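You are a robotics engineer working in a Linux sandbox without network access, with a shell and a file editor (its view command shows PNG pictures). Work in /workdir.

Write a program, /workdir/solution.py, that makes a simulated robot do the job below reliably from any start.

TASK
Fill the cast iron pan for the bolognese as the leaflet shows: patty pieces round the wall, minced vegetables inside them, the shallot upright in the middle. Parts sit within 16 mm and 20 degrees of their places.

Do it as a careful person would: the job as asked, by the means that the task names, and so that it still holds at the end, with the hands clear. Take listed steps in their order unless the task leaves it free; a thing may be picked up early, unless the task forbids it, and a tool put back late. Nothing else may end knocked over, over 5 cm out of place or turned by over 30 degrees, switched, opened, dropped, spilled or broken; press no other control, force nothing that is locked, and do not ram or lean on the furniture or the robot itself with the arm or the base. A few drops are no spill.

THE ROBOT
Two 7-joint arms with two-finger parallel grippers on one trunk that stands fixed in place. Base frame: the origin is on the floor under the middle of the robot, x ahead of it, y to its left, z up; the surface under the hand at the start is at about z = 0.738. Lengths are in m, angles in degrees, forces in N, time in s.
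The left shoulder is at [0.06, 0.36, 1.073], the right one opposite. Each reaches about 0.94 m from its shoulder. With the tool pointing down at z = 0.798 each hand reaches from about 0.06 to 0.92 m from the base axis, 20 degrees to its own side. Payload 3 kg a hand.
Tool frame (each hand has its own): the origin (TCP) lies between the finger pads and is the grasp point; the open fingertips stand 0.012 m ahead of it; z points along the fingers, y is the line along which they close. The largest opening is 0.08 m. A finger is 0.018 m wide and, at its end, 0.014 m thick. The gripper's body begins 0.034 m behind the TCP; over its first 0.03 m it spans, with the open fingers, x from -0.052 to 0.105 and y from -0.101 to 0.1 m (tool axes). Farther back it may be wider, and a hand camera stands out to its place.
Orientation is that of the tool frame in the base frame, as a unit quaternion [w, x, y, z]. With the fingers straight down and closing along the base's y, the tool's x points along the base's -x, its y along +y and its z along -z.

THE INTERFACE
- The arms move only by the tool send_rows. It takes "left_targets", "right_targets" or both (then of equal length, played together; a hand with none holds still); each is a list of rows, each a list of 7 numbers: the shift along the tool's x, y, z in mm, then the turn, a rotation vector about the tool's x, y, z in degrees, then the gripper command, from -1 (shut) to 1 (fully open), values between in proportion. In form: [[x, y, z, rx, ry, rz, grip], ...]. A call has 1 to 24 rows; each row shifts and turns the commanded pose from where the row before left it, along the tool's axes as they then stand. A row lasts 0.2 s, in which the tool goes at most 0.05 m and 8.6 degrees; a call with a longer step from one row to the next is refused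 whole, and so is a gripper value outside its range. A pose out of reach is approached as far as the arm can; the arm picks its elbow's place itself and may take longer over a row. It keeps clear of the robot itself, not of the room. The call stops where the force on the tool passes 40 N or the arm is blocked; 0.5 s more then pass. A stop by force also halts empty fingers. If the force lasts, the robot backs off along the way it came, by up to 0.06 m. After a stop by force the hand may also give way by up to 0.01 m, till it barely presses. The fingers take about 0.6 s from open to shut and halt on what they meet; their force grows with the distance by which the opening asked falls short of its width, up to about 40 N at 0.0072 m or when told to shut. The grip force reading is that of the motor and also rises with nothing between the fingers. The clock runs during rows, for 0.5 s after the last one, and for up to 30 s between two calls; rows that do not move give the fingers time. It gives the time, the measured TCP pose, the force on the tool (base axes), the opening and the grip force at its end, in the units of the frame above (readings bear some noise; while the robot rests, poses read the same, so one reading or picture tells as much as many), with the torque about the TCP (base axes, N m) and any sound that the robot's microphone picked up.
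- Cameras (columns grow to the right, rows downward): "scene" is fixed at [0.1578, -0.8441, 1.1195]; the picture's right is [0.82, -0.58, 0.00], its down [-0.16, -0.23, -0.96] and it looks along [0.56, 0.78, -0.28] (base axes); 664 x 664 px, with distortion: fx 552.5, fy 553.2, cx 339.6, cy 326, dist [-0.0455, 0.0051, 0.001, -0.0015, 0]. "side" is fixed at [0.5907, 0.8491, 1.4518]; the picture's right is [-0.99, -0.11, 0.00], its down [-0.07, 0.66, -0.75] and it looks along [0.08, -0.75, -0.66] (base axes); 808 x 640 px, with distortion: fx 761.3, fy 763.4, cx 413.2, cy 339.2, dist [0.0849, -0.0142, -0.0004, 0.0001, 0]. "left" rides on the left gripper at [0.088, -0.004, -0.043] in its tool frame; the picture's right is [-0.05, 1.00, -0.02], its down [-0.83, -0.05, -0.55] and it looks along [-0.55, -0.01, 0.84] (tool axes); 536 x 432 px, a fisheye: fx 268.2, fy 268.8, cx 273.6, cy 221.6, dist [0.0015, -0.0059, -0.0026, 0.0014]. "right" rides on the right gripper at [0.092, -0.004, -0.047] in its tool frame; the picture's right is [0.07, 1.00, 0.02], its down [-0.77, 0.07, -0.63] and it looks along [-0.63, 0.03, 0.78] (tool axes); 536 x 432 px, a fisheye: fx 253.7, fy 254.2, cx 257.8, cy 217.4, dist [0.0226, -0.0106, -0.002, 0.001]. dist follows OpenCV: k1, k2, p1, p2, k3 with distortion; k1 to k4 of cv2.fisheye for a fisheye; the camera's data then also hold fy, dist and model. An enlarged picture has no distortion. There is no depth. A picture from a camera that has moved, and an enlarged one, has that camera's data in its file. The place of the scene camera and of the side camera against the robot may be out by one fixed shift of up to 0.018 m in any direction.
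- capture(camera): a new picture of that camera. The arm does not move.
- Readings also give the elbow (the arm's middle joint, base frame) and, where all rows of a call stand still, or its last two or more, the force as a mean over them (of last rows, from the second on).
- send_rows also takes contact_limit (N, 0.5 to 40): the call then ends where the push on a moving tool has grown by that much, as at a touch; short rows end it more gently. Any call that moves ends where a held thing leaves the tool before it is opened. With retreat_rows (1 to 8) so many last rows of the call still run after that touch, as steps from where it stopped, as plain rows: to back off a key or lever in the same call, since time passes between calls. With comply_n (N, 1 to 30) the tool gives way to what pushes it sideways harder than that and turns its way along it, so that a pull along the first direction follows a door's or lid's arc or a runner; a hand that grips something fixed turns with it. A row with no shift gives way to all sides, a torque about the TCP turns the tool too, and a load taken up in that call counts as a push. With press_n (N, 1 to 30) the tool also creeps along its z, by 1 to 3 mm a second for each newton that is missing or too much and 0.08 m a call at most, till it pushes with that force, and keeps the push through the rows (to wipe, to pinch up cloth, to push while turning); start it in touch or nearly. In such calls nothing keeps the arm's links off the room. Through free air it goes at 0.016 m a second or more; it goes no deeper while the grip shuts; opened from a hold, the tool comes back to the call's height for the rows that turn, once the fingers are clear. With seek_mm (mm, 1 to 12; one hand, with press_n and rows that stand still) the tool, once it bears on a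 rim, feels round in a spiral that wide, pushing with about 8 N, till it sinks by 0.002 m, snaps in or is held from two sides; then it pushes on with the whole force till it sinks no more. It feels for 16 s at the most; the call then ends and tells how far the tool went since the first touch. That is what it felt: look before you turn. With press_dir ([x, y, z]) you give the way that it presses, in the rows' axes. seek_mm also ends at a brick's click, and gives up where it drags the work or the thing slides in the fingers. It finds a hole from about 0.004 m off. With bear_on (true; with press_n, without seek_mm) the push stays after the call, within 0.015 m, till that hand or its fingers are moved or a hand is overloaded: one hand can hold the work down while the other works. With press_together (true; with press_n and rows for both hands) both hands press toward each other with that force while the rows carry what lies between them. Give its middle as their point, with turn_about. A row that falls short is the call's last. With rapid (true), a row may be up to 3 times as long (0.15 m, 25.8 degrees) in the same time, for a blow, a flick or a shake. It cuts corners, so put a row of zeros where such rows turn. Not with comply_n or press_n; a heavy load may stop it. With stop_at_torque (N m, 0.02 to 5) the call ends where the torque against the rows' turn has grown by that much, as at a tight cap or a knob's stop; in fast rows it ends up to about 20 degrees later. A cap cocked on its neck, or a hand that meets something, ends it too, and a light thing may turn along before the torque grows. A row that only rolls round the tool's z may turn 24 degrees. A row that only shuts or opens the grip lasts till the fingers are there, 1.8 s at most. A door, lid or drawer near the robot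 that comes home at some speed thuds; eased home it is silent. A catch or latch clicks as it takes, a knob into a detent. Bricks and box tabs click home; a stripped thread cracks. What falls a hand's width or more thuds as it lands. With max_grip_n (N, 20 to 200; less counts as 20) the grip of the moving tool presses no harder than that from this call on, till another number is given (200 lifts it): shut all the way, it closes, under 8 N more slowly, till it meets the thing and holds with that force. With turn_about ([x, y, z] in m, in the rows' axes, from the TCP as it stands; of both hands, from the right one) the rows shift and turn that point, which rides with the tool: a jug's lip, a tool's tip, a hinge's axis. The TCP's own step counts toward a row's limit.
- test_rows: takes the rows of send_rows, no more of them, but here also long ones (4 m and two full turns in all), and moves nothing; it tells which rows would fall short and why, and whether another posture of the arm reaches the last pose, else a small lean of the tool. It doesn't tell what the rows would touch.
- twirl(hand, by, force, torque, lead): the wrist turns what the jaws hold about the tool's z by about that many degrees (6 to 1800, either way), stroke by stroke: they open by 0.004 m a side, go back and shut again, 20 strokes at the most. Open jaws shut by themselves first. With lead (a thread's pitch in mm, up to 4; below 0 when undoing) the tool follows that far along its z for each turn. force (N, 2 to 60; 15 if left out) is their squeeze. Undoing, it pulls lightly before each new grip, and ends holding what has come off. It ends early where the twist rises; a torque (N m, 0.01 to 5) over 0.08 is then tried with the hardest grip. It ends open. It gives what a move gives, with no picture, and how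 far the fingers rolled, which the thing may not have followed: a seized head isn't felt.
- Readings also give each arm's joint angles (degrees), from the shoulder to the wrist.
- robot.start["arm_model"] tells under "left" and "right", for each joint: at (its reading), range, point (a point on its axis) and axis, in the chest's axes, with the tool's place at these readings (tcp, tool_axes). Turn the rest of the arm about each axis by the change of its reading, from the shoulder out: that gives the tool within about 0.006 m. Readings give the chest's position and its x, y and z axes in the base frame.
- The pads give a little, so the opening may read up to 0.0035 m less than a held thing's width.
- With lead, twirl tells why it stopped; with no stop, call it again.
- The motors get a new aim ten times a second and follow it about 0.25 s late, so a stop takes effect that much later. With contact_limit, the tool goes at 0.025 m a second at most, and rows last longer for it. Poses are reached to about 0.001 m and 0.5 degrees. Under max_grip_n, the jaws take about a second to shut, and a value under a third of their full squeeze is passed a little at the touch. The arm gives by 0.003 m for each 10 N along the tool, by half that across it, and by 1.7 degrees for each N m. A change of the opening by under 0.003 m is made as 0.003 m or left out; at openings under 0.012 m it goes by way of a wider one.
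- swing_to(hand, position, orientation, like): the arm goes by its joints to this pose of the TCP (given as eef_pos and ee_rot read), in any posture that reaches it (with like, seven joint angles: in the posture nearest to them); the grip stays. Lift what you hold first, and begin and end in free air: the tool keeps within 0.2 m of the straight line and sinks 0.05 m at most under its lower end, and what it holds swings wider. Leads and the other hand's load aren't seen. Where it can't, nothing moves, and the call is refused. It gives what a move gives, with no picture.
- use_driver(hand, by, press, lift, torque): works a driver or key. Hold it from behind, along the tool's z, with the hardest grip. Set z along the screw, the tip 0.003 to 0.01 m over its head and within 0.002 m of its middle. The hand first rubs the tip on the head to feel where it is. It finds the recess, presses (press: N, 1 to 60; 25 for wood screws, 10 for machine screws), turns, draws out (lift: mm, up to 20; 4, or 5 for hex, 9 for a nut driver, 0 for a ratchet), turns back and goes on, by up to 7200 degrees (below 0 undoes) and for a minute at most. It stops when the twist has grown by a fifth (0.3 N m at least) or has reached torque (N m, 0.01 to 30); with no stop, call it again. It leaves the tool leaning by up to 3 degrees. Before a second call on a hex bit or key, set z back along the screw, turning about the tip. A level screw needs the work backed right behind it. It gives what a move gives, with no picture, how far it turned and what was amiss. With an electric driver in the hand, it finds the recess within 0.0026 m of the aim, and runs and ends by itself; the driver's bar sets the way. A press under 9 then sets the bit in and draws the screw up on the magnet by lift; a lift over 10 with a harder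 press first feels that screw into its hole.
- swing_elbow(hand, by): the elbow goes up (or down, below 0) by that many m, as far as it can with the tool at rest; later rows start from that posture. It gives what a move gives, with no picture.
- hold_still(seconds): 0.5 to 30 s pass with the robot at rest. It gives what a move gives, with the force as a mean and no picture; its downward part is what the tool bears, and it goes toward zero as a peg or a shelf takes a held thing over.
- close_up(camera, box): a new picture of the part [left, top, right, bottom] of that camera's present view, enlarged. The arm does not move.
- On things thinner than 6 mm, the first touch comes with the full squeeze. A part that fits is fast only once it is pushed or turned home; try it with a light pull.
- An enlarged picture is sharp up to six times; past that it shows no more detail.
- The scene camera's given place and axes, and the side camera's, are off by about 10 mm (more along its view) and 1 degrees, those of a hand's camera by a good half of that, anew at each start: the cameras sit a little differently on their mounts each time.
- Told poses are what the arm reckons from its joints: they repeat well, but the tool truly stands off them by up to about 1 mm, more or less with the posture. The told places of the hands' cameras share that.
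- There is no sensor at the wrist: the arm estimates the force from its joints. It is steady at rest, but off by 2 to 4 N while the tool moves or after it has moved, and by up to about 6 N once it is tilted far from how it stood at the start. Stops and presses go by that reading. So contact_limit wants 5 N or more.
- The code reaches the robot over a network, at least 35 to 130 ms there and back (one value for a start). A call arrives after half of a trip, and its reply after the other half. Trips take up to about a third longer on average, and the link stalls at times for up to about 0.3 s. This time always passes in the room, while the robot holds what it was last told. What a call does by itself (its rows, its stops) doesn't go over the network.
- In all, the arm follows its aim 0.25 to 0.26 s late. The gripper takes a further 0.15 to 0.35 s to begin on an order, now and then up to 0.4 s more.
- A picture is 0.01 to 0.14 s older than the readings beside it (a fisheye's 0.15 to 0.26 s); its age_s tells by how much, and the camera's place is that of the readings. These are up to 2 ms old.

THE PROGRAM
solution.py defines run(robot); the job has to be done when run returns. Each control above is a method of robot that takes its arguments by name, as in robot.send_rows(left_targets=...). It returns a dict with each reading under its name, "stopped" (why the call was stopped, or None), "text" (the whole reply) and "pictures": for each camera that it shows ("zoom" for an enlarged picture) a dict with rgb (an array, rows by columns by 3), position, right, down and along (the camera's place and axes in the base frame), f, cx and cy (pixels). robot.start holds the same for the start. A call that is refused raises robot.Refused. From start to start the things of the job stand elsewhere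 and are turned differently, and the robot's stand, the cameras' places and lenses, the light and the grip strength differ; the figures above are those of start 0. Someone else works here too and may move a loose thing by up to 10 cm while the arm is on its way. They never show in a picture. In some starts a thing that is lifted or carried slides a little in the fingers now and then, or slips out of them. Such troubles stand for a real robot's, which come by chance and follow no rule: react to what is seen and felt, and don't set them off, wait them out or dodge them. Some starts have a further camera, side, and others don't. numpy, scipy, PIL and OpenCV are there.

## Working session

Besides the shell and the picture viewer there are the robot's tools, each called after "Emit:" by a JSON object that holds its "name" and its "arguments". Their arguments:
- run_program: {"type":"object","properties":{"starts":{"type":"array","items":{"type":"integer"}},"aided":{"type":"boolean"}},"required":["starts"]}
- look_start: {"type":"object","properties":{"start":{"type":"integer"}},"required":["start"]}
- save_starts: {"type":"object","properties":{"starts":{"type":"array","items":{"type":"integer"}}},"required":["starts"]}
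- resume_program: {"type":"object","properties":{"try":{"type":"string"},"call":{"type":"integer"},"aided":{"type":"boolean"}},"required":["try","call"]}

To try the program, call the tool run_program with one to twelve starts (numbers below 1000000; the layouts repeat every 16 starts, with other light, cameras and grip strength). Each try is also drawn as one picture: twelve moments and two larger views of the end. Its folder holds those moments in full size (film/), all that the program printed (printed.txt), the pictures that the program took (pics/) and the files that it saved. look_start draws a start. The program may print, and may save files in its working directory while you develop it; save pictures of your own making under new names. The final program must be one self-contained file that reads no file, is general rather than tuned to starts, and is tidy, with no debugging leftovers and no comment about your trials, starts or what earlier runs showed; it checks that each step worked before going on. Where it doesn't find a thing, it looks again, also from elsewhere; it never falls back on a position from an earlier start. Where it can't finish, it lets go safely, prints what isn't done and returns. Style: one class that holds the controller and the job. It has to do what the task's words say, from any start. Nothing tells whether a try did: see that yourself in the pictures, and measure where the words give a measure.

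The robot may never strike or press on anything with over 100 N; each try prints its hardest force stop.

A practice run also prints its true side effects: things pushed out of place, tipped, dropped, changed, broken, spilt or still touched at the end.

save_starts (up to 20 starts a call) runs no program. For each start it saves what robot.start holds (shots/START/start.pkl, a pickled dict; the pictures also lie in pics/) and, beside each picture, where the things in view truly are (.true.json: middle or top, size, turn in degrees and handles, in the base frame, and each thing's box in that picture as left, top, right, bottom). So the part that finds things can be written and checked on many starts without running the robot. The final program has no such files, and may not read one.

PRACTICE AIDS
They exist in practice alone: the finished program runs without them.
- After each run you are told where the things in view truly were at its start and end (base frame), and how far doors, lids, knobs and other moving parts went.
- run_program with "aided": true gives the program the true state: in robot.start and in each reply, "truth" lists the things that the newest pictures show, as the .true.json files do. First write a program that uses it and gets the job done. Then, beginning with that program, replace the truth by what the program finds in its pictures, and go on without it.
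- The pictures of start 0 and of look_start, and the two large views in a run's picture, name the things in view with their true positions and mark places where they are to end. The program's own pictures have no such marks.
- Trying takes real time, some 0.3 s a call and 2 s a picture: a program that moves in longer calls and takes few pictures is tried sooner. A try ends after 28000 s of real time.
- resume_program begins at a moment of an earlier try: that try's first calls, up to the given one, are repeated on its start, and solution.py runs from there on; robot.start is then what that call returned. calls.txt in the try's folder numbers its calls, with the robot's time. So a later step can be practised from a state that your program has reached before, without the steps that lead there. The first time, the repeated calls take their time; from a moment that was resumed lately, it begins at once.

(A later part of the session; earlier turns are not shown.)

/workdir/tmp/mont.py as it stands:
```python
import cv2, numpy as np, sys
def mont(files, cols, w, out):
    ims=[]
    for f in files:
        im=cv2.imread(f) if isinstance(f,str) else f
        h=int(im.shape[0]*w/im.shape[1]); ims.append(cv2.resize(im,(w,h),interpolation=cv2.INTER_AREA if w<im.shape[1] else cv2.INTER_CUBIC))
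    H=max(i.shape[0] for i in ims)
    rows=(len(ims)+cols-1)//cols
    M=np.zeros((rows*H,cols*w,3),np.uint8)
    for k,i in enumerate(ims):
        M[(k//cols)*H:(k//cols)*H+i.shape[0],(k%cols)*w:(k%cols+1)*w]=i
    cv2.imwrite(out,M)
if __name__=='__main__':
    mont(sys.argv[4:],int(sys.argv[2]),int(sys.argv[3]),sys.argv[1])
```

```bash
cd /workdir; ls; ls runs | tail -20; cat tmp/build.sh; ls runs/028_start4009; cat runs/028_start4009/log.txt | head -120
```

```text
parts
parts_024
pics
runs
shots
solution.py
start0
tmp
026_start309
026_start311
026_start314
026_start315
026_start316
026_start318
026_start319
027_start318
028_start4000
028_start4001
028_start4002
028_start4003
028_start4004
028_start4006
028_start4009
028_start4010
028_start4011
028_start4012
028_start4014
028_start4016
cd /workdir; cat parts/*.py > solution.py; [ "$1" = d ] && cat tmp/debug_tail.py $2 >> solution.py; python3 -c "import ast;ast.parse(open('solution.py').read())"; wc -l solution.py
calls.txt
d001_scan.pkl
d002_scan.pkl
d003_scan.pkl
d004_scan.pkl
d005_scan.pkl
d006_scan.pkl
d007_scan.pkl
d008_scan.pkl
d009_scan.pkl
d010_scan.pkl
d011_scan.pkl
d012_scan.pkl
d013_scan.pkl
d014_scan.pkl
d015_piece.pkl
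d016_pan.pkl
d017_scan.pkl
d018_scan.pkl
d019_piece.pkl
d020_pan.pkl
d021_scan.pkl
d022_scan.pkl
d023_piece.pkl
d024_pan.pkl
d025_scan.pkl
d026_scan.pkl
d027_piece.pkl
d028_pan.pkl
d029_scan.pkl
d030_scan.pkl
d031_piece.pkl
d032_pan.pkl
d033_scan.pkl
d034_scan.pkl
d035_piece.pkl
d036_scan.pkl
d037_piece.pkl
d038_pan.pkl
d039_scan.pkl
d040_scan.pkl
d041_piece.pkl
d042_pan.pkl
d043_scan.pkl
d044_scan.pkl
d045_piece.pkl
d046_pan.pkl
d047_scan.pkl
d048_scan.pkl
d049_piece.pkl
d050_pan.pkl
d051_scan.pkl
d052_scan.pkl
d053_piece.pkl
d054_pan.pkl
d055_scan.pkl
d056_scan.pkl
d057_piece.pkl
d058_pan.pkl
d059_scan.pkl
d060_scan.pkl
d061_piece.pkl
d062_pan.pkl
d063_scan.pkl
d064_scan.pkl
d065_piece.pkl
d066_pan.pkl
d067_scan.pkl
d068_scan.pkl
d069_piece.pkl
d070_pan.pkl
d071_scan.pkl
d072_scan.pkl
d073_piece.pkl
d074_pan.pkl
d075_scan.pkl
d076_scan.pkl
d077_piece.pkl
d078_pan.pkl
d079_scan.pkl
d080_scan.pkl
d081_piece.pkl
d082_pan.pkl
d083_scan.pkl
d084_scan.pkl
film
film.png
log.txt
pics
printed.txt
solution.py
[64] FITPAN [ 0.725 -0.045  0.   ] 0.1435 -81.5
[71] STOP right stopped in row 18 (right hand): the force on the tool changed by as much as was asked; the commanded pose now lies on the row's line, as far along as the tool got [0.7267, -0.0446, 0.7593] [-0.2, 2.0, 0.6]
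[71] CREEP [ 0.8  1.  60.1] [ 1.7  0.6 31.3] 0.2 [-0.2, 2.0, 0.6]
[76] FITPAN [ 0.725 -0.045  0.   ] 0.1433 -81.5
[76] FITPAN [ 0.723 -0.046  0.   ] 0.142 -81.5
[82] PAN [ 0.723 -0.046  0.   ] 0.142 -81.5 table 0.7418 leaf [0.927 0.009 0.742] 0.209 59.8 {'right': array([ 0.001, -0.002, -0.   , -0.009, -0.   , -0.   ]), 'left': array([ 0.   ,  0.002, -0.011, -0.009, -0.003,  0.002])}
[90] LOOK d2 F 2.0s pa(0.664,-0.473 z9.6 t2 D1.1) pa(0.673,-0.375 z10.1 t1 D1.2) pa(0.672,-0.261 z10.3 t2 D1.3)
[99] LOOK d3 F 1.8s pa(0.663,-0.473 z9.8 t5 D1.1) pa(0.673,-0.375 z10.5 t5 D1.2) ca(0.760,-0.483 z9.7 t5 D0.9) pa(0.853,-0.384 z6.5 t59 D2.8)
[111] LOOK d4 F 0.2s pa(0.849,-0.383 z9.9 t1 D1.2) on(0.854,-0.455 z9.6 t3 D1.1)
[119] LOOK d5 F 1.5s on(0.854,-0.454 z9.6 t4 D1.1) ce(0.919,-0.256 z10.9 t4 D0.9) pa(0.849,-0.384 z8.4 t16 D1.4)
[132] LOOK d6 F 2.8s ce(0.795,0.176 z10.1 t4 D0.9) pa(0.559,0.139 z9.7 t3 D1.0) pa(0.550,0.258 z9.4 t4 D1.3) pa(0.664,0.152 z10.1 t1 D1.4) pa(0.636,0.396 z9.6 t2 D1.5) pa(0.668,0.295 z9.7 t3 D1.9)
[143] ELBOW left [-67. -25.  98. 140. -21.  21. -97.] [  16.   -7.  -16.  130.   -3.   57. -122.] None [ 15.6 229.9  94.7] 0.0
[149] LOOK d7 F 1.8s pa(0.637,0.395 z9.8 t3 D1.4) pa(0.670,0.295 z9.3 t9 D1.6) ca(0.752,0.456 z-0.0 t7 D1.8)
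[158] LOOK d8 F 1.1s on(0.897,0.305 z0.6 t2 D0.7) sh(0.844,0.304 z9.8 t0 D1.2) ca(0.751,0.454 z-0.7 t8 D1.8)
[166] LOOK d9 F 0.5s ce(0.794,0.176 z9.4 t2 D0.6) on(0.897,0.306 z-0.5 t8 D0.8) pa(0.667,0.296 z9.8 t2 D1.4) sh(0.844,0.304 z9.6 t0 D1.1)
[179] LOOK d10 F 0.8s 
[188] LOOK d11 N 0.1s ce(0.919,-0.257 z10.0 t2 D0.5)
[194] LOOK d12 N 0.1s 
[201] LOOK d13 N 0.0s 
[202] ELBOW right [ -26.   69.   32.   58.  -51.   36. -148.] [ -16.   65.   14.   60.  -28.   30. -157.] None [0.  0.6 0. ] 0.1
[210] LOOK d14 N 0.2s ce(0.918,-0.256 z10.2 t2 D0.6) pa(0.778,-0.283 z9.5 t1 D1.3)
[210] TAKE right patty [ 0.778 -0.283  0.763] t0 -> [ 0.738 -0.145  0.758] cost 4.4 slack 12 lean 0/0 rise 9.5/10.5
[218] CREEP [-0.4 -0.3 33.9] [ 0.1 -0.2  0.1] 0.3 [-0.8, -0.4, 0.1]
[233] PINCH 38.6 48.1:0.1 45.0:0.1 41.9:0.1 39.2:0.8 39.2:0.9m 38.9:1.8 38.9:1.6m True
[242] CREEP [-0.2 -0.1 28. ] [-0.   0.2 -0.1] 0.4 [0.3, 0.5, 0.8]
[247] CARRY 38.9:1.4 38.9:1.9
[254] LOOK d17 F 0.7s pa(0.738,-0.146 z3.4 t8 D1.3)
[267] LOOK d18 N 0.2s pa(0.668,0.295 z10.1 t3 D1.3)
[267] TAKE left patty [0.668 0.295 0.763] t0 -> [0.77  0.043 0.758] cost 4.8 slack 12 lean 0/0 rise 9.5/10.5
[275] CREEP [ 0.1 -0.4 34.1] [ 0.4 -0.8 -0.1] 0.3 [-0.3, -2.1, 3.0]
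[290] PINCH 38.6 48.1:0.0 45.0:0.0 41.9:0.2 39.2:0.7 39.2:0.5m 38.9:1.6 38.9:1.5m True
[306] CREEP [ 0.8  0.2 28.4] [-0.8  0.1  0.7] 0.3 [-0.9, -1.9, 0.7]
[310] CARRY 38.9:1.0 38.9:1.6m 38.9:1.2
[318] LOOK d21 F 0.6s ce(0.794,0.176 z9.5 t6 D1.0) pa(0.769,0.045 z4.4 t5 D1.2) pa(0.739,-0.144 z5.7 t4 D1.3)
[328] LOOK d22 N 0.2s pa(0.636,0.395 z9.6 t4 D1.1)
[328] TAKE left patty [0.636 0.395 0.763] t0 -> [0.653 0.026 0.758] cost 6.0 slack 12 lean 0/0 rise 9.5/10.5
[336] CREEP [-0.8 -0.1 33.3] [0.5 0.1 0.4] 0.2 [0.6, -0.4, 2.6]
[344] PINCH 38.6 47.9:0.1 44.8:0.1 41.8:0.0 39.4:1.4 39.4:1.6m True
[355] CREEP [ 0.6 -0.7 27.9] [-0.6  0.2 -0.3] 0.3 [-0.9, -0.9, 1.1]
[360] CARRY 39.4:1.8 39.4:2.1
[367] LOOK d25 F 0.3s pa(0.650,0.025 z4.3 t2 D1.1) pa(0.768,0.045 z4.6 t3 D1.2) pa(0.738,-0.145 z3.6 t6 D1.3)
[381] LOOK d26 N 0.1s on(0.853,-0.455 z10.5 t2 D0.5) pa(0.848,-0.384 z10.7 t1 D1.2)
[381] TAKE right patty [ 0.848 -0.384  0.763] t0 -> [ 0.822 -0.062  0.758] cost 4.7 slack 12 lean 18/18 rise 9.5/10.5
[388] CREEP [-0.1 -0.4 33.6] [-0.1  0.3 -0.2] 0.2 [-1.3, 1.6, 1.8]
[396] PINCH 38.6 47.9:0.1 44.8:0.0 41.9:0.0 39.4:1.6 39.4:1.8m True
[407] CREEP [-0.4 -0.4 27.9] [0.  0.5 0.2] 0.2 [-1.3, 2.0, 1.3]
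[411] CARRY 39.4:2.0 39.4:1.3
[418] LOOK d29 F 0.4s pa(0.768,0.044 z4.8 t3 D1.2) pa(0.650,0.024 z4.5 t0 D1.2) pa(0.822,-0.063 z4.2 t3 D1.3) pa(0.739,-0.146 z3.9 t8 D1.5)
[427] LOOK d30 N 0.1s pa(0.662,-0.473 z10.5 t3 D1.1)
[427] TAKE right patty [ 0.662 -0.473  0.763] t0 -> [ 0.634 -0.09   0.758] cost 4.7 slack 12 lean 0/0 rise 9.5/10.5
[435] CREEP [ 0.1 -0.  33.7] [ 0.5 -0.5  1. ] 0.0 [1.1, 2.7, -0.7]
[443] PINCH 38.6 48.1:0.0 45.0:0.1 41.9:0.0 39.6:1.4 39.6:1.6m True
[454] CREEP [ 0.3 -0.4 28. ] [0.4 0.1 0.7] 0.4 [-0.7, 2.1, 0.2]
[458] CARRY 39.6:1.3 39.6:1.6
[465] LOOK d33 F 0.4s pa(0.768,0.043 z4.5 t2 D1.2) pa(0.650,0.024 z4.2 t1 D1.3) pa(0.821,-0.063 z3.5 t6 D1.3) pa(0.634,-0.093 z4.1 t2 D1.3) pa(0.738,-0.146 z4.2 t3 D1.4)
[479] LOOK d34 N 0.1s pa(0.559,0.140 z10.5 t3 D1.2)
[479] TAKE left patty [0.559 0.14  0.763] t0 -> [0.709 0.053 0.758] cost 6.1 slack 12 lean 6/6 rise 9.5/14.5
[486] STOP left stopped in row 8 (left hand): the force on the tool changed by as much as was asked; the commanded pose now lies on the row's line, as far along as the tool got [0.5596, 0.1395, 0.7846] [0.9, -1.9, 0.0]
[486] CREEP [ 0.  -0.  33.2] [ 0.1 -0.3 11.7] 0.3 [0.9, -1.9, 0.0]
[490] PRINT Trying again: the fingers did not get down beside the patty
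[497] LOOK d36 N 0.2s pa(0.560,0.140 z10.7 t6 D1.2)
[497] TAKE left patty [0.56  0.14  0.763] t0 -> [0.709 0.053 0.758] cost 7.2 slack 12 lean 6/6 rise 9.5/14.5
[504] CREEP [-0.5  0.2 34. ] [ 0.3 -0.5  0.4] 0.2 [-1.2, 0.0, 2.0]
[513] PINCH 38.6 47.5:0.1 44.5:0.1 41.6:0.1 39.2:1.9 39.2:2.1m True
[522] CREEP [ 0.9  0.1 28. ] [ 0.2 -0.4  0.2] 0.1 [0.7, 0.0, 2.2]
[527] CARRY 39.2:1.9 39.2:2.0
[535] LOOK d39 F 0.9s ce(0.794,0.176 z11.1 t6 D0.9) pa(0.652,0.025 z5.0 t2 D1.2) pa(0.739,-0.144 z5.4 t3 D1.3) pa(0.636,-0.093 z4.8 t2 D1.3) pa(0.708,0.058 z5.4 t5 D1.4) pa(0.769,0.044 z5.6 t6 D1.4) pa(0.822,-0.062 z5.8 t6 D1.7)
[544] LOOK d40 N 0.1s pa(0.550,0.258 z10.6 t6 D1.3)
[544] TAKE left patty [0.55  0.258 0.763] t0 -> [ 0.625 -0.029  0.758] cost 6.6 slack 12 lean 12/12 rise 9.5/10.5
[552] CREEP [ 0.4  0.3 33.9] [-0.2 -0.3  0.3] 0.3 [-0.4, -1.8, 2.6]
[568] PINCH 38.6 48.1:0.1 45.0:0.1 41.9:0.2 39.2:0.5 39.2:0.7m 38.7:1.1 38.9:1.4m True
[578] CREEP [-0.6 -0.3 28.2] [0.4 0.7 0.7] 0.2 [-0.4, -2.9, 2.9]
[583] CARRY 38.9:1.6 38.9:1.8
[590] LOOK d43 F 0.6s pa(0.822,-0.063 z5.6 t6 D1.1) pa(0.636,-0.091 z5.6 t3 D1.3) pa(0.769,0.044 z6.0 t5 D1.3) pa(0.626,-0.028 z5.5 t4 D1.4) pa(0.708,0.058 z5.9 t4 D1.4) pa(0.650,0.025 z5.3 t4 D1.5) pa(0.740,-0.144 z6.1 t4 D1.5)
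[604] LOOK d44 N 0.1s pa(0.672,-0.375 z9.3 t6 D1.0)
[604] TAKE right patty [ 0.672 -0.375  0.763] t0 -> [ 0.794 -0.117  0.758] cost 5.1 slack 12 lean 0/0 rise 9.5/10.5
[612] CREEP [-0.2  0.2 33.4] [-0.  -0.   0.2] 0.3 [0.5, 2.2, 0.1]
[627] PINCH 38.6 47.5:0.1 44.6:0.0 41.6:0.2 38.9:1.4 38.9:1.0m 38.5:1.5 38.5:1.5m True
[637] CREEP [-0.2 -0.1 27.8] [-0.   0.2 -0.6] 0.3 [0.2, 3.5, 0.2]
[641] CARRY 38.5:1.9 38.5:1.5
[648] LOOK d47 F 0.4s pa(0.822,-0.063 z4.2 t2 D1.1) pa(0.768,0.043 z4.6 t3 D1.1) pa(0.650,0.025 z4.7 t1 D1.3) pa(0.635,-0.092 z4.2 t3 D1.3) pa(0.738,-0.146 z3.7 t8 D1.4) pa(0.707,0.058 z5.0 t3 D1.5) pa(0.626,-0.029 z4.4 t2 D1.6) pa(0.794,-0.117 z4.0 t8 D1.8)
[658] LOOK d48 N 0.1s pa(0.672,-0.262 z10.3 t2 D1.0)
[658] TAKE right patty [ 0.672 -0.262  0.763] t0 -> [ 0.677 -0.135  0.758] cost 5.3 slack 12 lean 0/0 rise 9.5/10.5
[665] CREEP [ 0.1 -0.5 33. ] [0.1 0.2 0.2] 0.3 [0.2, 2.8, 0.0]
[674] PINCH 38.6 48.1:0.2 45.0:0.1 41.9:0.0 39.4:1.7 39.4:1.2m True
[683] CREEP [ 0.3 -0.2 28.1] [-0.  -0.2 -0. ] 0.3 [-1.0, 1.4, 1.4]
[688] CARRY 39.4:1.6 39.4:1.4
[695] LOOK d51 F 1.1s pa(0.823,-0.063 z3.5 t5 D1.2) pa(0.768,0.044 z4.4 t3 D1.3) pa(0.650,0.024 z4.2 t0 D1.4) pa(0.707,0.058 z4.5 t1 D1.4) pa(0.738,-0.145 z2.4 t4 D1.5) pa(0.634,-0.092 z3.9 t5 D1.5) pa(0.795,-0.118 z3.9 t14 D1.8) pa(0.626,-0.029 z4.4 t3 D1.8) pa(0.677,-0.135 z3.2 t9 D2.0)
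[709] LOOK d52 N 0.1s pa(0.663,0.153 z9.5 t5 D1.3)
[709] TAKE left patty [0.663 0.153 0.763] t0 -> [ 0.813 -0.001  0.758] cost 12.9 slack 12 lean 30/30 rise 9.5/14.5
[717] CREEP [ 0.2 -0.6 33.6] [ 0.1 -0.2  0.1] 0.1 [0.0, 0.8, 3.1]
[729] STOP left stopped in row 1 (left hand): the held thing left the tool; the commanded pose is now the measured one [0.6629, 0.153, 0.773] [0.0, 0.8, 2.9]
[734] PINCH 38.6 47.9:0.0 44.8:0.0 41.8:0.1 39.2:1.5 39.2:1.1m 39.1:2.0 39.1:2.2m True
[739] ELBOW left [-41.  54.  58. 112. -25.  33. -67.] [  -1.   33.   17.  111.   36.   36. -107.] None [-0.7  0.8  0.1] 2.1
[748] CREEP [-0.4 -0.6 28.6] [0.5 0.1 0.8] 0.3 [-1.4, -1.7, 1.5]
[752] CARRY 39.1:1.9 39.1:2.2
[760] LOOK d55 F 0.7s pa(0.627,-0.028 z5.8 t6 D1.1) pa(0.708,0.058 z6.6 t3 D1.1) pa(0.740,-0.146 z5.3 t5 D1.2) pa(0.652,0.025 z6.4 t2 D1.2) pa(0.636,-0.093 z5.5 t6 D1.3) pa(0.678,-0.135 z5.7 t6 D1.5) pa(0.814,0.000 z6.6 t3 D1.8) pa(0.769,0.043 z6.1 t6 D1.8) pa(0.795,-0.117 z5.5 t5 D2.0) pa(0.822,-0.061 z6.2 t4 D2.2)
[770] LOOK d56 N 0.1s ce(0.794,0.177 z10.2 t3 D0.5)
[770] TAKE left celery [0.794 0.177 0.762] t0 -> [ 0.682 -0.029  0.757] cost 2.4 slack 12 lean 6/6 rise 6.0/7.0
[778] CREEP [ 0.6  0.2 32.6] [-0.7 -0.9  0.6] 0.2 [1.3, -2.3, 2.2]
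[790] STOP left stopped in row 1 (left hand): the held thing left the tool; the commanded pose is now the measured one [0.7934, 0.1763, 0.7688] [-0.2, -2.2, 0.8]
[795] PINCH 28.6 38.0:0.1 34.9:0.1 32.0:0.0 29.2:0.8 29.2:0.8m 28.6:1.2 28.6:1.1m True
[815] CREEP [-0.6  0.1 27.4] [0.4 0.1 0.3] 0.3 [0.3, -3.0, 2.0]
[820] CARRY 28.6:1.1 28.6:1.1m 28.6:0.5 28.6:1.0m
[827] LOOK d59 F 0.6s ce(0.683,-0.030 z4.1 t2 D0.6) pa(0.741,-0.147 z3.9 t6 D1.2) pa(0.627,-0.028 z4.6 t3 D1.2) pa(0.637,-0.092 z4.5 t3 D1.3) pa(0.652,0.025 z4.6 t2 D1.3) pa(0.708,0.059 z4.8 t7 D1.3) pa(0.679,-0.135 z4.6 t3 D1.4) pa(0.769,0.045 z5.4 t4 D1.8) pa(0.796,-0.118 z4.6 t1 D1.9) pa(0.824,-0.063 z4.9 t7 D1.9) pa(0.814,0.000 z4.8 t4 D2.0)
[841] LOOK d60 N 0.1s on(0.853,-0.455 z10.8 t0 D0.6)
[841] TAKE right onion [ 0.853 -0.455  0.762] t0 -> [ 0.688 -0.074  0.757] cost 3.4 slack 12 lean 12/12 rise 6.0/7.0
[848] CREEP [ 0.7 -0.1 31.9] [-0.4  0.1  0.6] 0.4 [-1.3, 1.3, 2.3]
[856] PINCH 28.6 37.4:0.1 34.6:0.1 31.5:0.0 29.0:1.5 29.0:1.3m True
[878] CREEP [ 0.1  0.1 28.2] [0.1 0.3 1. ] 0.2 [0.3, 2.2, 0.5]
[882] CARRY 29.0:1.0 29.0:1.2m 29.0:1.1 29.0:1.1m
[890] LOOK d63 F 0.6s ce(0.682,-0.030 z3.7 t1 D0.7) on(0.688,-0.074 z3.6 t15 D1.0) pa(0.813,-0.001 z4.6 t1 D1.1) pa(0.738,-0.146 z3.4 t8 D1.2) pa(0.822,-0.063 z3.7 t5 D1.3) pa(0.635,-0.092 z4.0 t5 D1.3) pa(0.650,0.024 z4.5 t1 D1.4) pa(0.706,0.059 z4.4 t3 D1.4) pa(0.768,0.043 z4.6 t4 D1.5) pa(0.795,-0.117 z4.4 t14 D1.6) pa(0.625,-0.028 z4.4 t3 D1.7) pa(0.677,-0.136 z3.6 t3 D1.8)
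[907] LOOK d64 N 0.1s on(0.896,0.305 z-0.7 t3 D0.6)
[907] TAKE left onion [0.896 0.305 0.752] t0 -> [ 0.758 -0.018  0.757] cost 6.7 slack 12 lean 18/18 rise 9.5/10.5
[916] CREEP [ 0.5 -0.4 32.6] [-0.2  0.2  0.5] 0.3 [0.9, -2.7, 2.2]
[932] PINCH 28.6 38.0:0.1 34.9:0.1 32.0:0.0 29.3:0.7 29.3:0.6m 28.6:1.4 28.6:1.1m True
[941] ELBOW left [ 17.  65. -22.  58.  25.  43.  -6.] [ 13.  63. -15.  58.  17.  42.  -2.] None [ 0.1 -0.1 -0.1] 1.3
[954] CREEP [-0.8 -0.3 27.9] [ 0.5  0.1 -0.1] 0.1 [0.4, -3.4, 3.4]
[958] CARRY 28.6:0.7 28.6:0.9m 28.6:0.8 28.6:0.7m
[965] LOOK d67 F 0.7s ce(0.683,-0.030 z4.8 t6 D0.9) on(0.760,-0.018 z4.7 t3 D0.9) on(0.690,-0.074 z4.4 t6 D0.9) pa(0.627,-0.028 z4.9 t4 D1.0) pa(0.637,-0.092 z5.0 t4 D1.2) pa(0.740,-0.146 z4.8 t5 D1.2) pa(0.652,0.025 z4.9 t2 D1.3) pa(0.708,0.059 z5.4 t5 D1.3) pa(0.678,-0.135 z5.1 t6 D1.7) pa(0.769,0.045 z5.0 t6 D1.8) pa(0.795,-0.117 z5.7 t4 D1.9) pa(0.815,-0.000 z5.7 t7 D1.9) pa(0.823,-0.062 z5.7 t4 D2.0)
```

```bash
cd /workdir; cat tmp/t18.py; cat tmp/off.py; cat tmp/debug_tail.py
```

```text
from off import *
ims=[]
for a in sys.argv[1:]:
    run,n=a.split(':'); o=rep(run,int(n)); sc=o.scan(); t=time.time(); ps=o.find_pieces(sc,o.white[o.hand]); print(a,'N' if sc.step<0.0007 else 'F',len(ps),brief([p for p in ps if len(ps)<5 or p.raw[1]>14 or p.kind=='shallot']))
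    im=draw(o,sc,ps); b=o.find_board(sc.plans[0])
    if b is not None:
        pl=sc.plans[0]; r=pl.points-pl.eye; P=pl.eye+r*(o.table+0.01-pl.eye[2])/r[...,2:]; im[abs((P[...,:2]@b[:,:2].T+b[:,2]).max(-1))<0.0006]=(0,0,255)
    for p in ps:
        c,_=o.contour(sc.plans[0],p)
        if c is not None: cv2.polylines(im,[c.astype(np.int32)],True,(0,255,0),1)
    cv2.putText(im,a,(4,16),0,0.55,(0,0,255),2); ims.append(im)
mont(ims,min(4,len(ims)),370,'a.png')
import pickle,sys,numpy as np,cv2,glob,time
sys.path.insert(0,'/workdir/tmp')
from mont import mont
np.set_printoptions(suppress=True,precision=2,linewidth=170)
exec(''.join(open(f).read() for f in sorted(glob.glob('/workdir/parts/*.py'))))
def load(s): return pickle.load(open(glob.glob(f'/workdir/runs/01[56]_start{s}/data.pkl')[0],'rb'))
FIX=pickle.load(open('/workdir/tmp/fix.pkl','rb'))
class Off(PanFiller):
    def __init__(s,n):
        s.d=load(n); PanFiller.__init__(s,Record(start=s.d['start'])); s.T=s.d['truth']; t=s.T[0]; s.table=t['centre'][2]-t['size'][2]/2
        s.true_pan=Record(middle=np.array(t['centre'])*FLAT,radius=min(t['size'][:2])/2,angle=t['yaw']); s.pan=s.true_pan
        for h in SIDE: s.mount_error[h]=FIX[n,h]
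    def views(s,tag,h=None,margin=0.004):
        out=[]
        for l in s.d['log']:
            if l['tag']==tag and h in(None,l['hand']): s.state=l['state']; s.h=l['hand']; out.append(s.hand_view(l['hand'],l['pic'],margin))
        return out
    if not hasattr(PanFiller,'pose'):
        def pose(s,h): q=s.state[h+'_ee_rot']; return np.array(s.state[h+'_eef_pos']),Rotation.from_quat([*q[1:],q[0]])
        def opening(s,h): return s.state[h+'_gripper_width']
        def hand_boxes(s,w): return np.array([[(0,w/2+0.007,0.003),(0.009,0.007,0.0095)],[(0,w/2+0.0105,-0.0115),(0.0105,0.0105,0.005)],[(0,w/2+0.013,-0.027),(0.0105,0.013,0.0105)]])
def show(rgb): return (255*np.clip(rgb[...,::-1]/np.percentile(rgb,99.5),0,1)**0.8).astype(np.uint8).copy()
CORN={160:(262,113,477,146),161:(335,164,567,163),162:(274,176,490,176),163:(305,130,515,112),164:(218,135,442,133),165:(238,161,447,132),166:(300,128,512,133),167:(268,170,475,178),168:(305,131,522,158),169:(240,130,468,122),170:(308,140,520,166),171:(250,150,474,122)}
def leaf(o,n):
    if n>171: o.leaflet=Record(**pickle.load(open('/workdir/tmp/leaf.pkl','rb'))[n]); return
    c=np.array(CORN[n]).reshape(2,2); P=np.c_[1.15-c[:,1]*0.002+0.012,0.7-c[:,0]*0.002,[o.table]*2]
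    a=unit(P[0]-P[1]); back=np.cross(a,UP); sl=0.5*back+0.866*UP
    o.leaflet=Record(foot=P.mean(0),axes=np.array([a,sl,0.5*UP-0.866*back]),half=apart(*P)/2)
def scan_of(o,tag,X,half=0.09,step=0.0006):
    vs=o.views(tag)
    if not vs: return None
    vs=vs[-2:] if len(vs)<5 else [vs[-4],vs[-1]]
    return o.stereo(vs,np.array([X[0],X[1],o.table+0.025]),half,step)
def whites(o):
    for h in SIDE:
        vs=o.views('cal',h); o.white[h]=o.white_of([o.plan_view(v,o.pan.middle+(0,0.34*SIDE[h],o.table+0.01),0.15,0.002) for v in vs[1:3]])
def draw(o,scan,ps):
    im=show(scan.plans[0].rgb)
    for p in ps:
        px=o.on_plan(scan.plans[0],o.surface(p)).astype(np.int32); cv2.polylines(im,[cv2.convexHull(px)],True,(255,0,0),1)
        cv2.putText(im,f'{p.kind[:2]}{p.doubt:.1f}/{tilt(p.axis):.0f}',tuple(px.min(0).tolist()),0,0.45,(0,0,0),1)
    return im
def rec(x):
    if isinstance(x,dict): return Record(**{k:(v.astype(np.float32) if k=='rgb' else v) for k,v in x.items()})
    return [rec(a) for a in x] if isinstance(x,list) else x
class Rep(PanFiller):
    def __init__(s,f):
        d=s.d=pickle.load(open(f,'rb')); s.state=d['state']; s.table=d['table']; s.white=d['white']; s.setbacks=0; s.leeway=0.009; s.chance=np.random.default_rng(0); s.board=None; s.fresh=[]
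        for k in('pan','leaflet','pieces','views','view','piece','table_end'): setattr(s,k,rec(d.get(k)))
        if not s.table_end and s.pan: s.table_end=Record(point=s.pan.middle+(0,-0.62,0),outward=heading(-90.))
        s.hand=d['hand']
    def scan(s): return s.stereo(s.views,s.d['middle'],s.d['half'],s.d['step'])
    def settle(s,p,o):
        p.raw=(round(1000*(p.middle[2]-s.table-s.size(p.kind)[1]),1),round(float(tilt(p.axis)))); PanFiller.settle(s,p,o)
def rep(run,n): return Rep(glob.glob(f'/workdir/runs/*{run}/d{n:03d}_*.pkl')[-1])
def brief(f): return ' '.join(f"{p.kind[:2]}({p.middle[0]:.3f},{p.middle[1]:.3f} z{p.raw[0]} t{p.raw[1]} D{p.doubt:.1f})" for p in f)


import pickle, traceback, time as _time
np.set_printoptions(suppress=True, precision=3, linewidth=200)
class Debug(PanFiller):
    def __init__(s, robot):
        super().__init__(robot); s.n = 0; s.forces = []
    def say(s, *a):
        with open('log.txt', 'a') as f: _print(f"[{s.state['time']:.0f}]", *a, file=f)
    def dump(s, tag, **kw):
        def plain(x):
            if isinstance(x, Record): return {k: (v.astype(np.uint8) if k == 'rgb' else plain(v)) for k, v in vars(x).items()}
            if isinstance(x, (list, tuple)): return [plain(a) for a in x]
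            return x
        s.n += 1
        pickle.dump({k: plain(v) for k, v in dict(kw, pan=s.pan, leaflet=s.leaflet, table=s.table, white=s.white, pieces=s.pieces, state={k: v for k, v in s.state.items() if k != 'pictures'}).items()}, open(f'd{s.n:03d}_{tag}.pkl', 'wb'))
    def stereo(s, views, middle, half, step):
        s.dump('scan', views=views, middle=middle, half=half, step=step, hand=[h for h in SIDE if not s.parked[h]][0])
        return super().stereo(views, middle, half, step)
    def find_pan(s):
        super().find_pan(); s.say('PAN', s.pan.middle, round(s.pan.radius, 4), s.pan.angle, 'table', round(s.table, 4), 'leaf', s.leaflet.foot, round(s.leaflet.half, 3), tilt(s.leaflet.axes[2]).round(1), s.mount_error)
    def mend_posture(s, h):
        e = s.state[h + '_elbow']; p = s.pose(h)[0]; j = np.round(s.state[h + '_joint angles']); super().mend_posture(h)
        if e != s.state[h + '_elbow']: s.say('ELBOW', h, j, np.round(s.state[h + '_joint angles']), s.state['stopped'], (1000 * (s.pose(h)[0] - p)).round(1), s.state[h + '_finger_force'])
    def fit_pan(s, v):
        p = super().fit_pan(v); s.say('FITPAN', p.middle, round(p.radius, 4), p.angle); return p
    def settle(s, p, o):
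        p.raw = (round(1000 * (p.middle[2] - s.table - s.size(p.kind)[1]), 1), round(float(tilt(p.axis)))); super().settle(p, o)
    def find_pieces(s, scan, white):
        t = _time.process_time(); f = super().find_pieces(scan, white)
        s.say(f'LOOK d{s.n} {"N" if scan.step < 0.0007 else "F"} {_time.process_time() - t:.1f}s', ' '.join(f"{p.kind[:2]}({p.middle[0]:.3f},{p.middle[1]:.3f} z{p.raw[0]} t{p.raw[1]} D{p.doubt:.1f})" for p in f)); return f
    def send(s, hand, steps, **o):
        r = super().send(hand, steps, **o)
        if r: s.say('STOP', hand, r, s.state[hand + '_eef_pos'], s.state[hand + '_force'])
        for l in s.state['text'].split('\n'):
            if 'sound' in l.lower() or 'thud' in l.lower(): s.say('SOUND', l)
        return r
    def take(s, m):
        s.say(f'TAKE {m.hand} {m.piece.kind} {m.piece.middle} t{tilt(m.piece.axis):.0f} -> {m.place.middle} cost {m.cost:.1f} slack {1000 * (m.opening - m.width):.0f} lean {tilt(-m.pick[1].apply(UP)):.0f}/{tilt(-m.put[1].apply(UP)):.0f} rise {1000 * (m.pick[0][2] - m.piece.middle[2]):.1f}/{1000 * (m.put[0][2] - m.place.middle[2]):.1f}'); super().take(m)
    def squeeze(s, hand, n):
        f = super().squeeze(hand, n); s.forces.append(f"{1000 * s.opening(hand):.1f}:{f:.1f}" + ('' if n == 1 else 'm')); return f
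    def pinch(s, hand, w):
        s.forces = []; r = super().pinch(hand, w); s.say(f'PINCH {1000 * w:.1f}', *s.forces, r); s.forces = []; return r
    def carry(s, m):
        try: super().carry(m)
        finally: s.say('CARRY', *s.forces)
    def creep(s, hand, p, r, *a):
        e0 = s.pose(hand)[0] - p; x = super().creep(hand, p, r, *a); s.say('CREEP', (1000 * e0).round(1), (1000 * (s.pose(hand)[0] - p)).round(1), np.degrees((s.pose(hand)[1] * r.inv()).magnitude()).round(1), s.state[hand + '_force']); return x
    def close_up(s, *a): s.last_view = super().close_up(*a); return s.last_view
    def capture(s, *a): s.last_view = super().capture(*a); return s.last_view
    def check_piece(s, hand, piece):
        try: super().check_piece(hand, piece)
        finally: s.dump('piece', view=s.last_view, piece=piece, hand=hand)
    def check_pan(s, hand, *a):
        try: super().check_pan(hand, *a)
        finally: s.dump('pan', view=s.last_view, hand=hand)


_print = print
def print(*a): _D.say('PRINT', *a); _print(*[str(x)[:90] for x in a])
def run(robot):
    global _D
    _D = Debug(robot); _D.run()
    try: _D.look('right', _D.pan.middle, FAR); _D.park('right')
    except Setback: pass
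```

```bash
cd /workdir/tmp; export OMP_NUM_THREADS=1 OPENBLAS_NUM_THREADS=1; A=""; for d in ../runs/028_start*; do n=$(ls $d/d*_scan.pkl | tail -1 | sed 's/.*\/d0*\([0-9]*\)_scan.pkl/\1/'); A="$A $(basename $d):$n"; done; python3 t18.py $A
```

```text
028_start4000:81 F 17 sh(0.708,-0.003 z5.0 t0 D1.3)
028_start4001:77 F 17 sh(0.657,-0.193 z0.5 t0 D1.6)
028_start4002:77 F 17 on(0.597,-0.089 z4.0 t19 D1.3) sh(0.641,-0.069 z5.0 t0 D1.3)
028_start4003:81 F 17 on(0.711,-0.182 z4.2 t19 D1.7) sh(0.740,-0.147 z5.1 t0 D1.6)
028_start4004:77 F 17 sh(0.683,0.038 z5.1 t0 D1.2)
028_start4006:77 F 17 sh(0.686,-0.110 z5.0 t0 D1.1)
028_start4009:84 F 17 sh(0.723,-0.046 z5.0 t0 D1.2)
028_start4010:79 F 17 ce(0.724,-0.100 z1.8 t16 D1.5) ca(0.685,-0.034 z0.6 t15 D1.8) sh(0.687,-0.079 z5.0 t0 D1.5) ca(0.689,-0.128 z1.5 t20 D2.2)
028_start4011:77 F 17 sh(0.704,-0.047 z5.0 t0 D1.2)
028_start4012:80 F 17 sh(0.692,-0.163 z5.1 t0 D1.3)
028_start4014:79 F 17 sh(0.724,-0.091 z5.0 t0 D1.2)
028_start4016:78 F 17 ca(0.704,-0.049 z4.2 t16 D1.3) sh(0.705,-0.000 z5.0 t0 D1.3)
```

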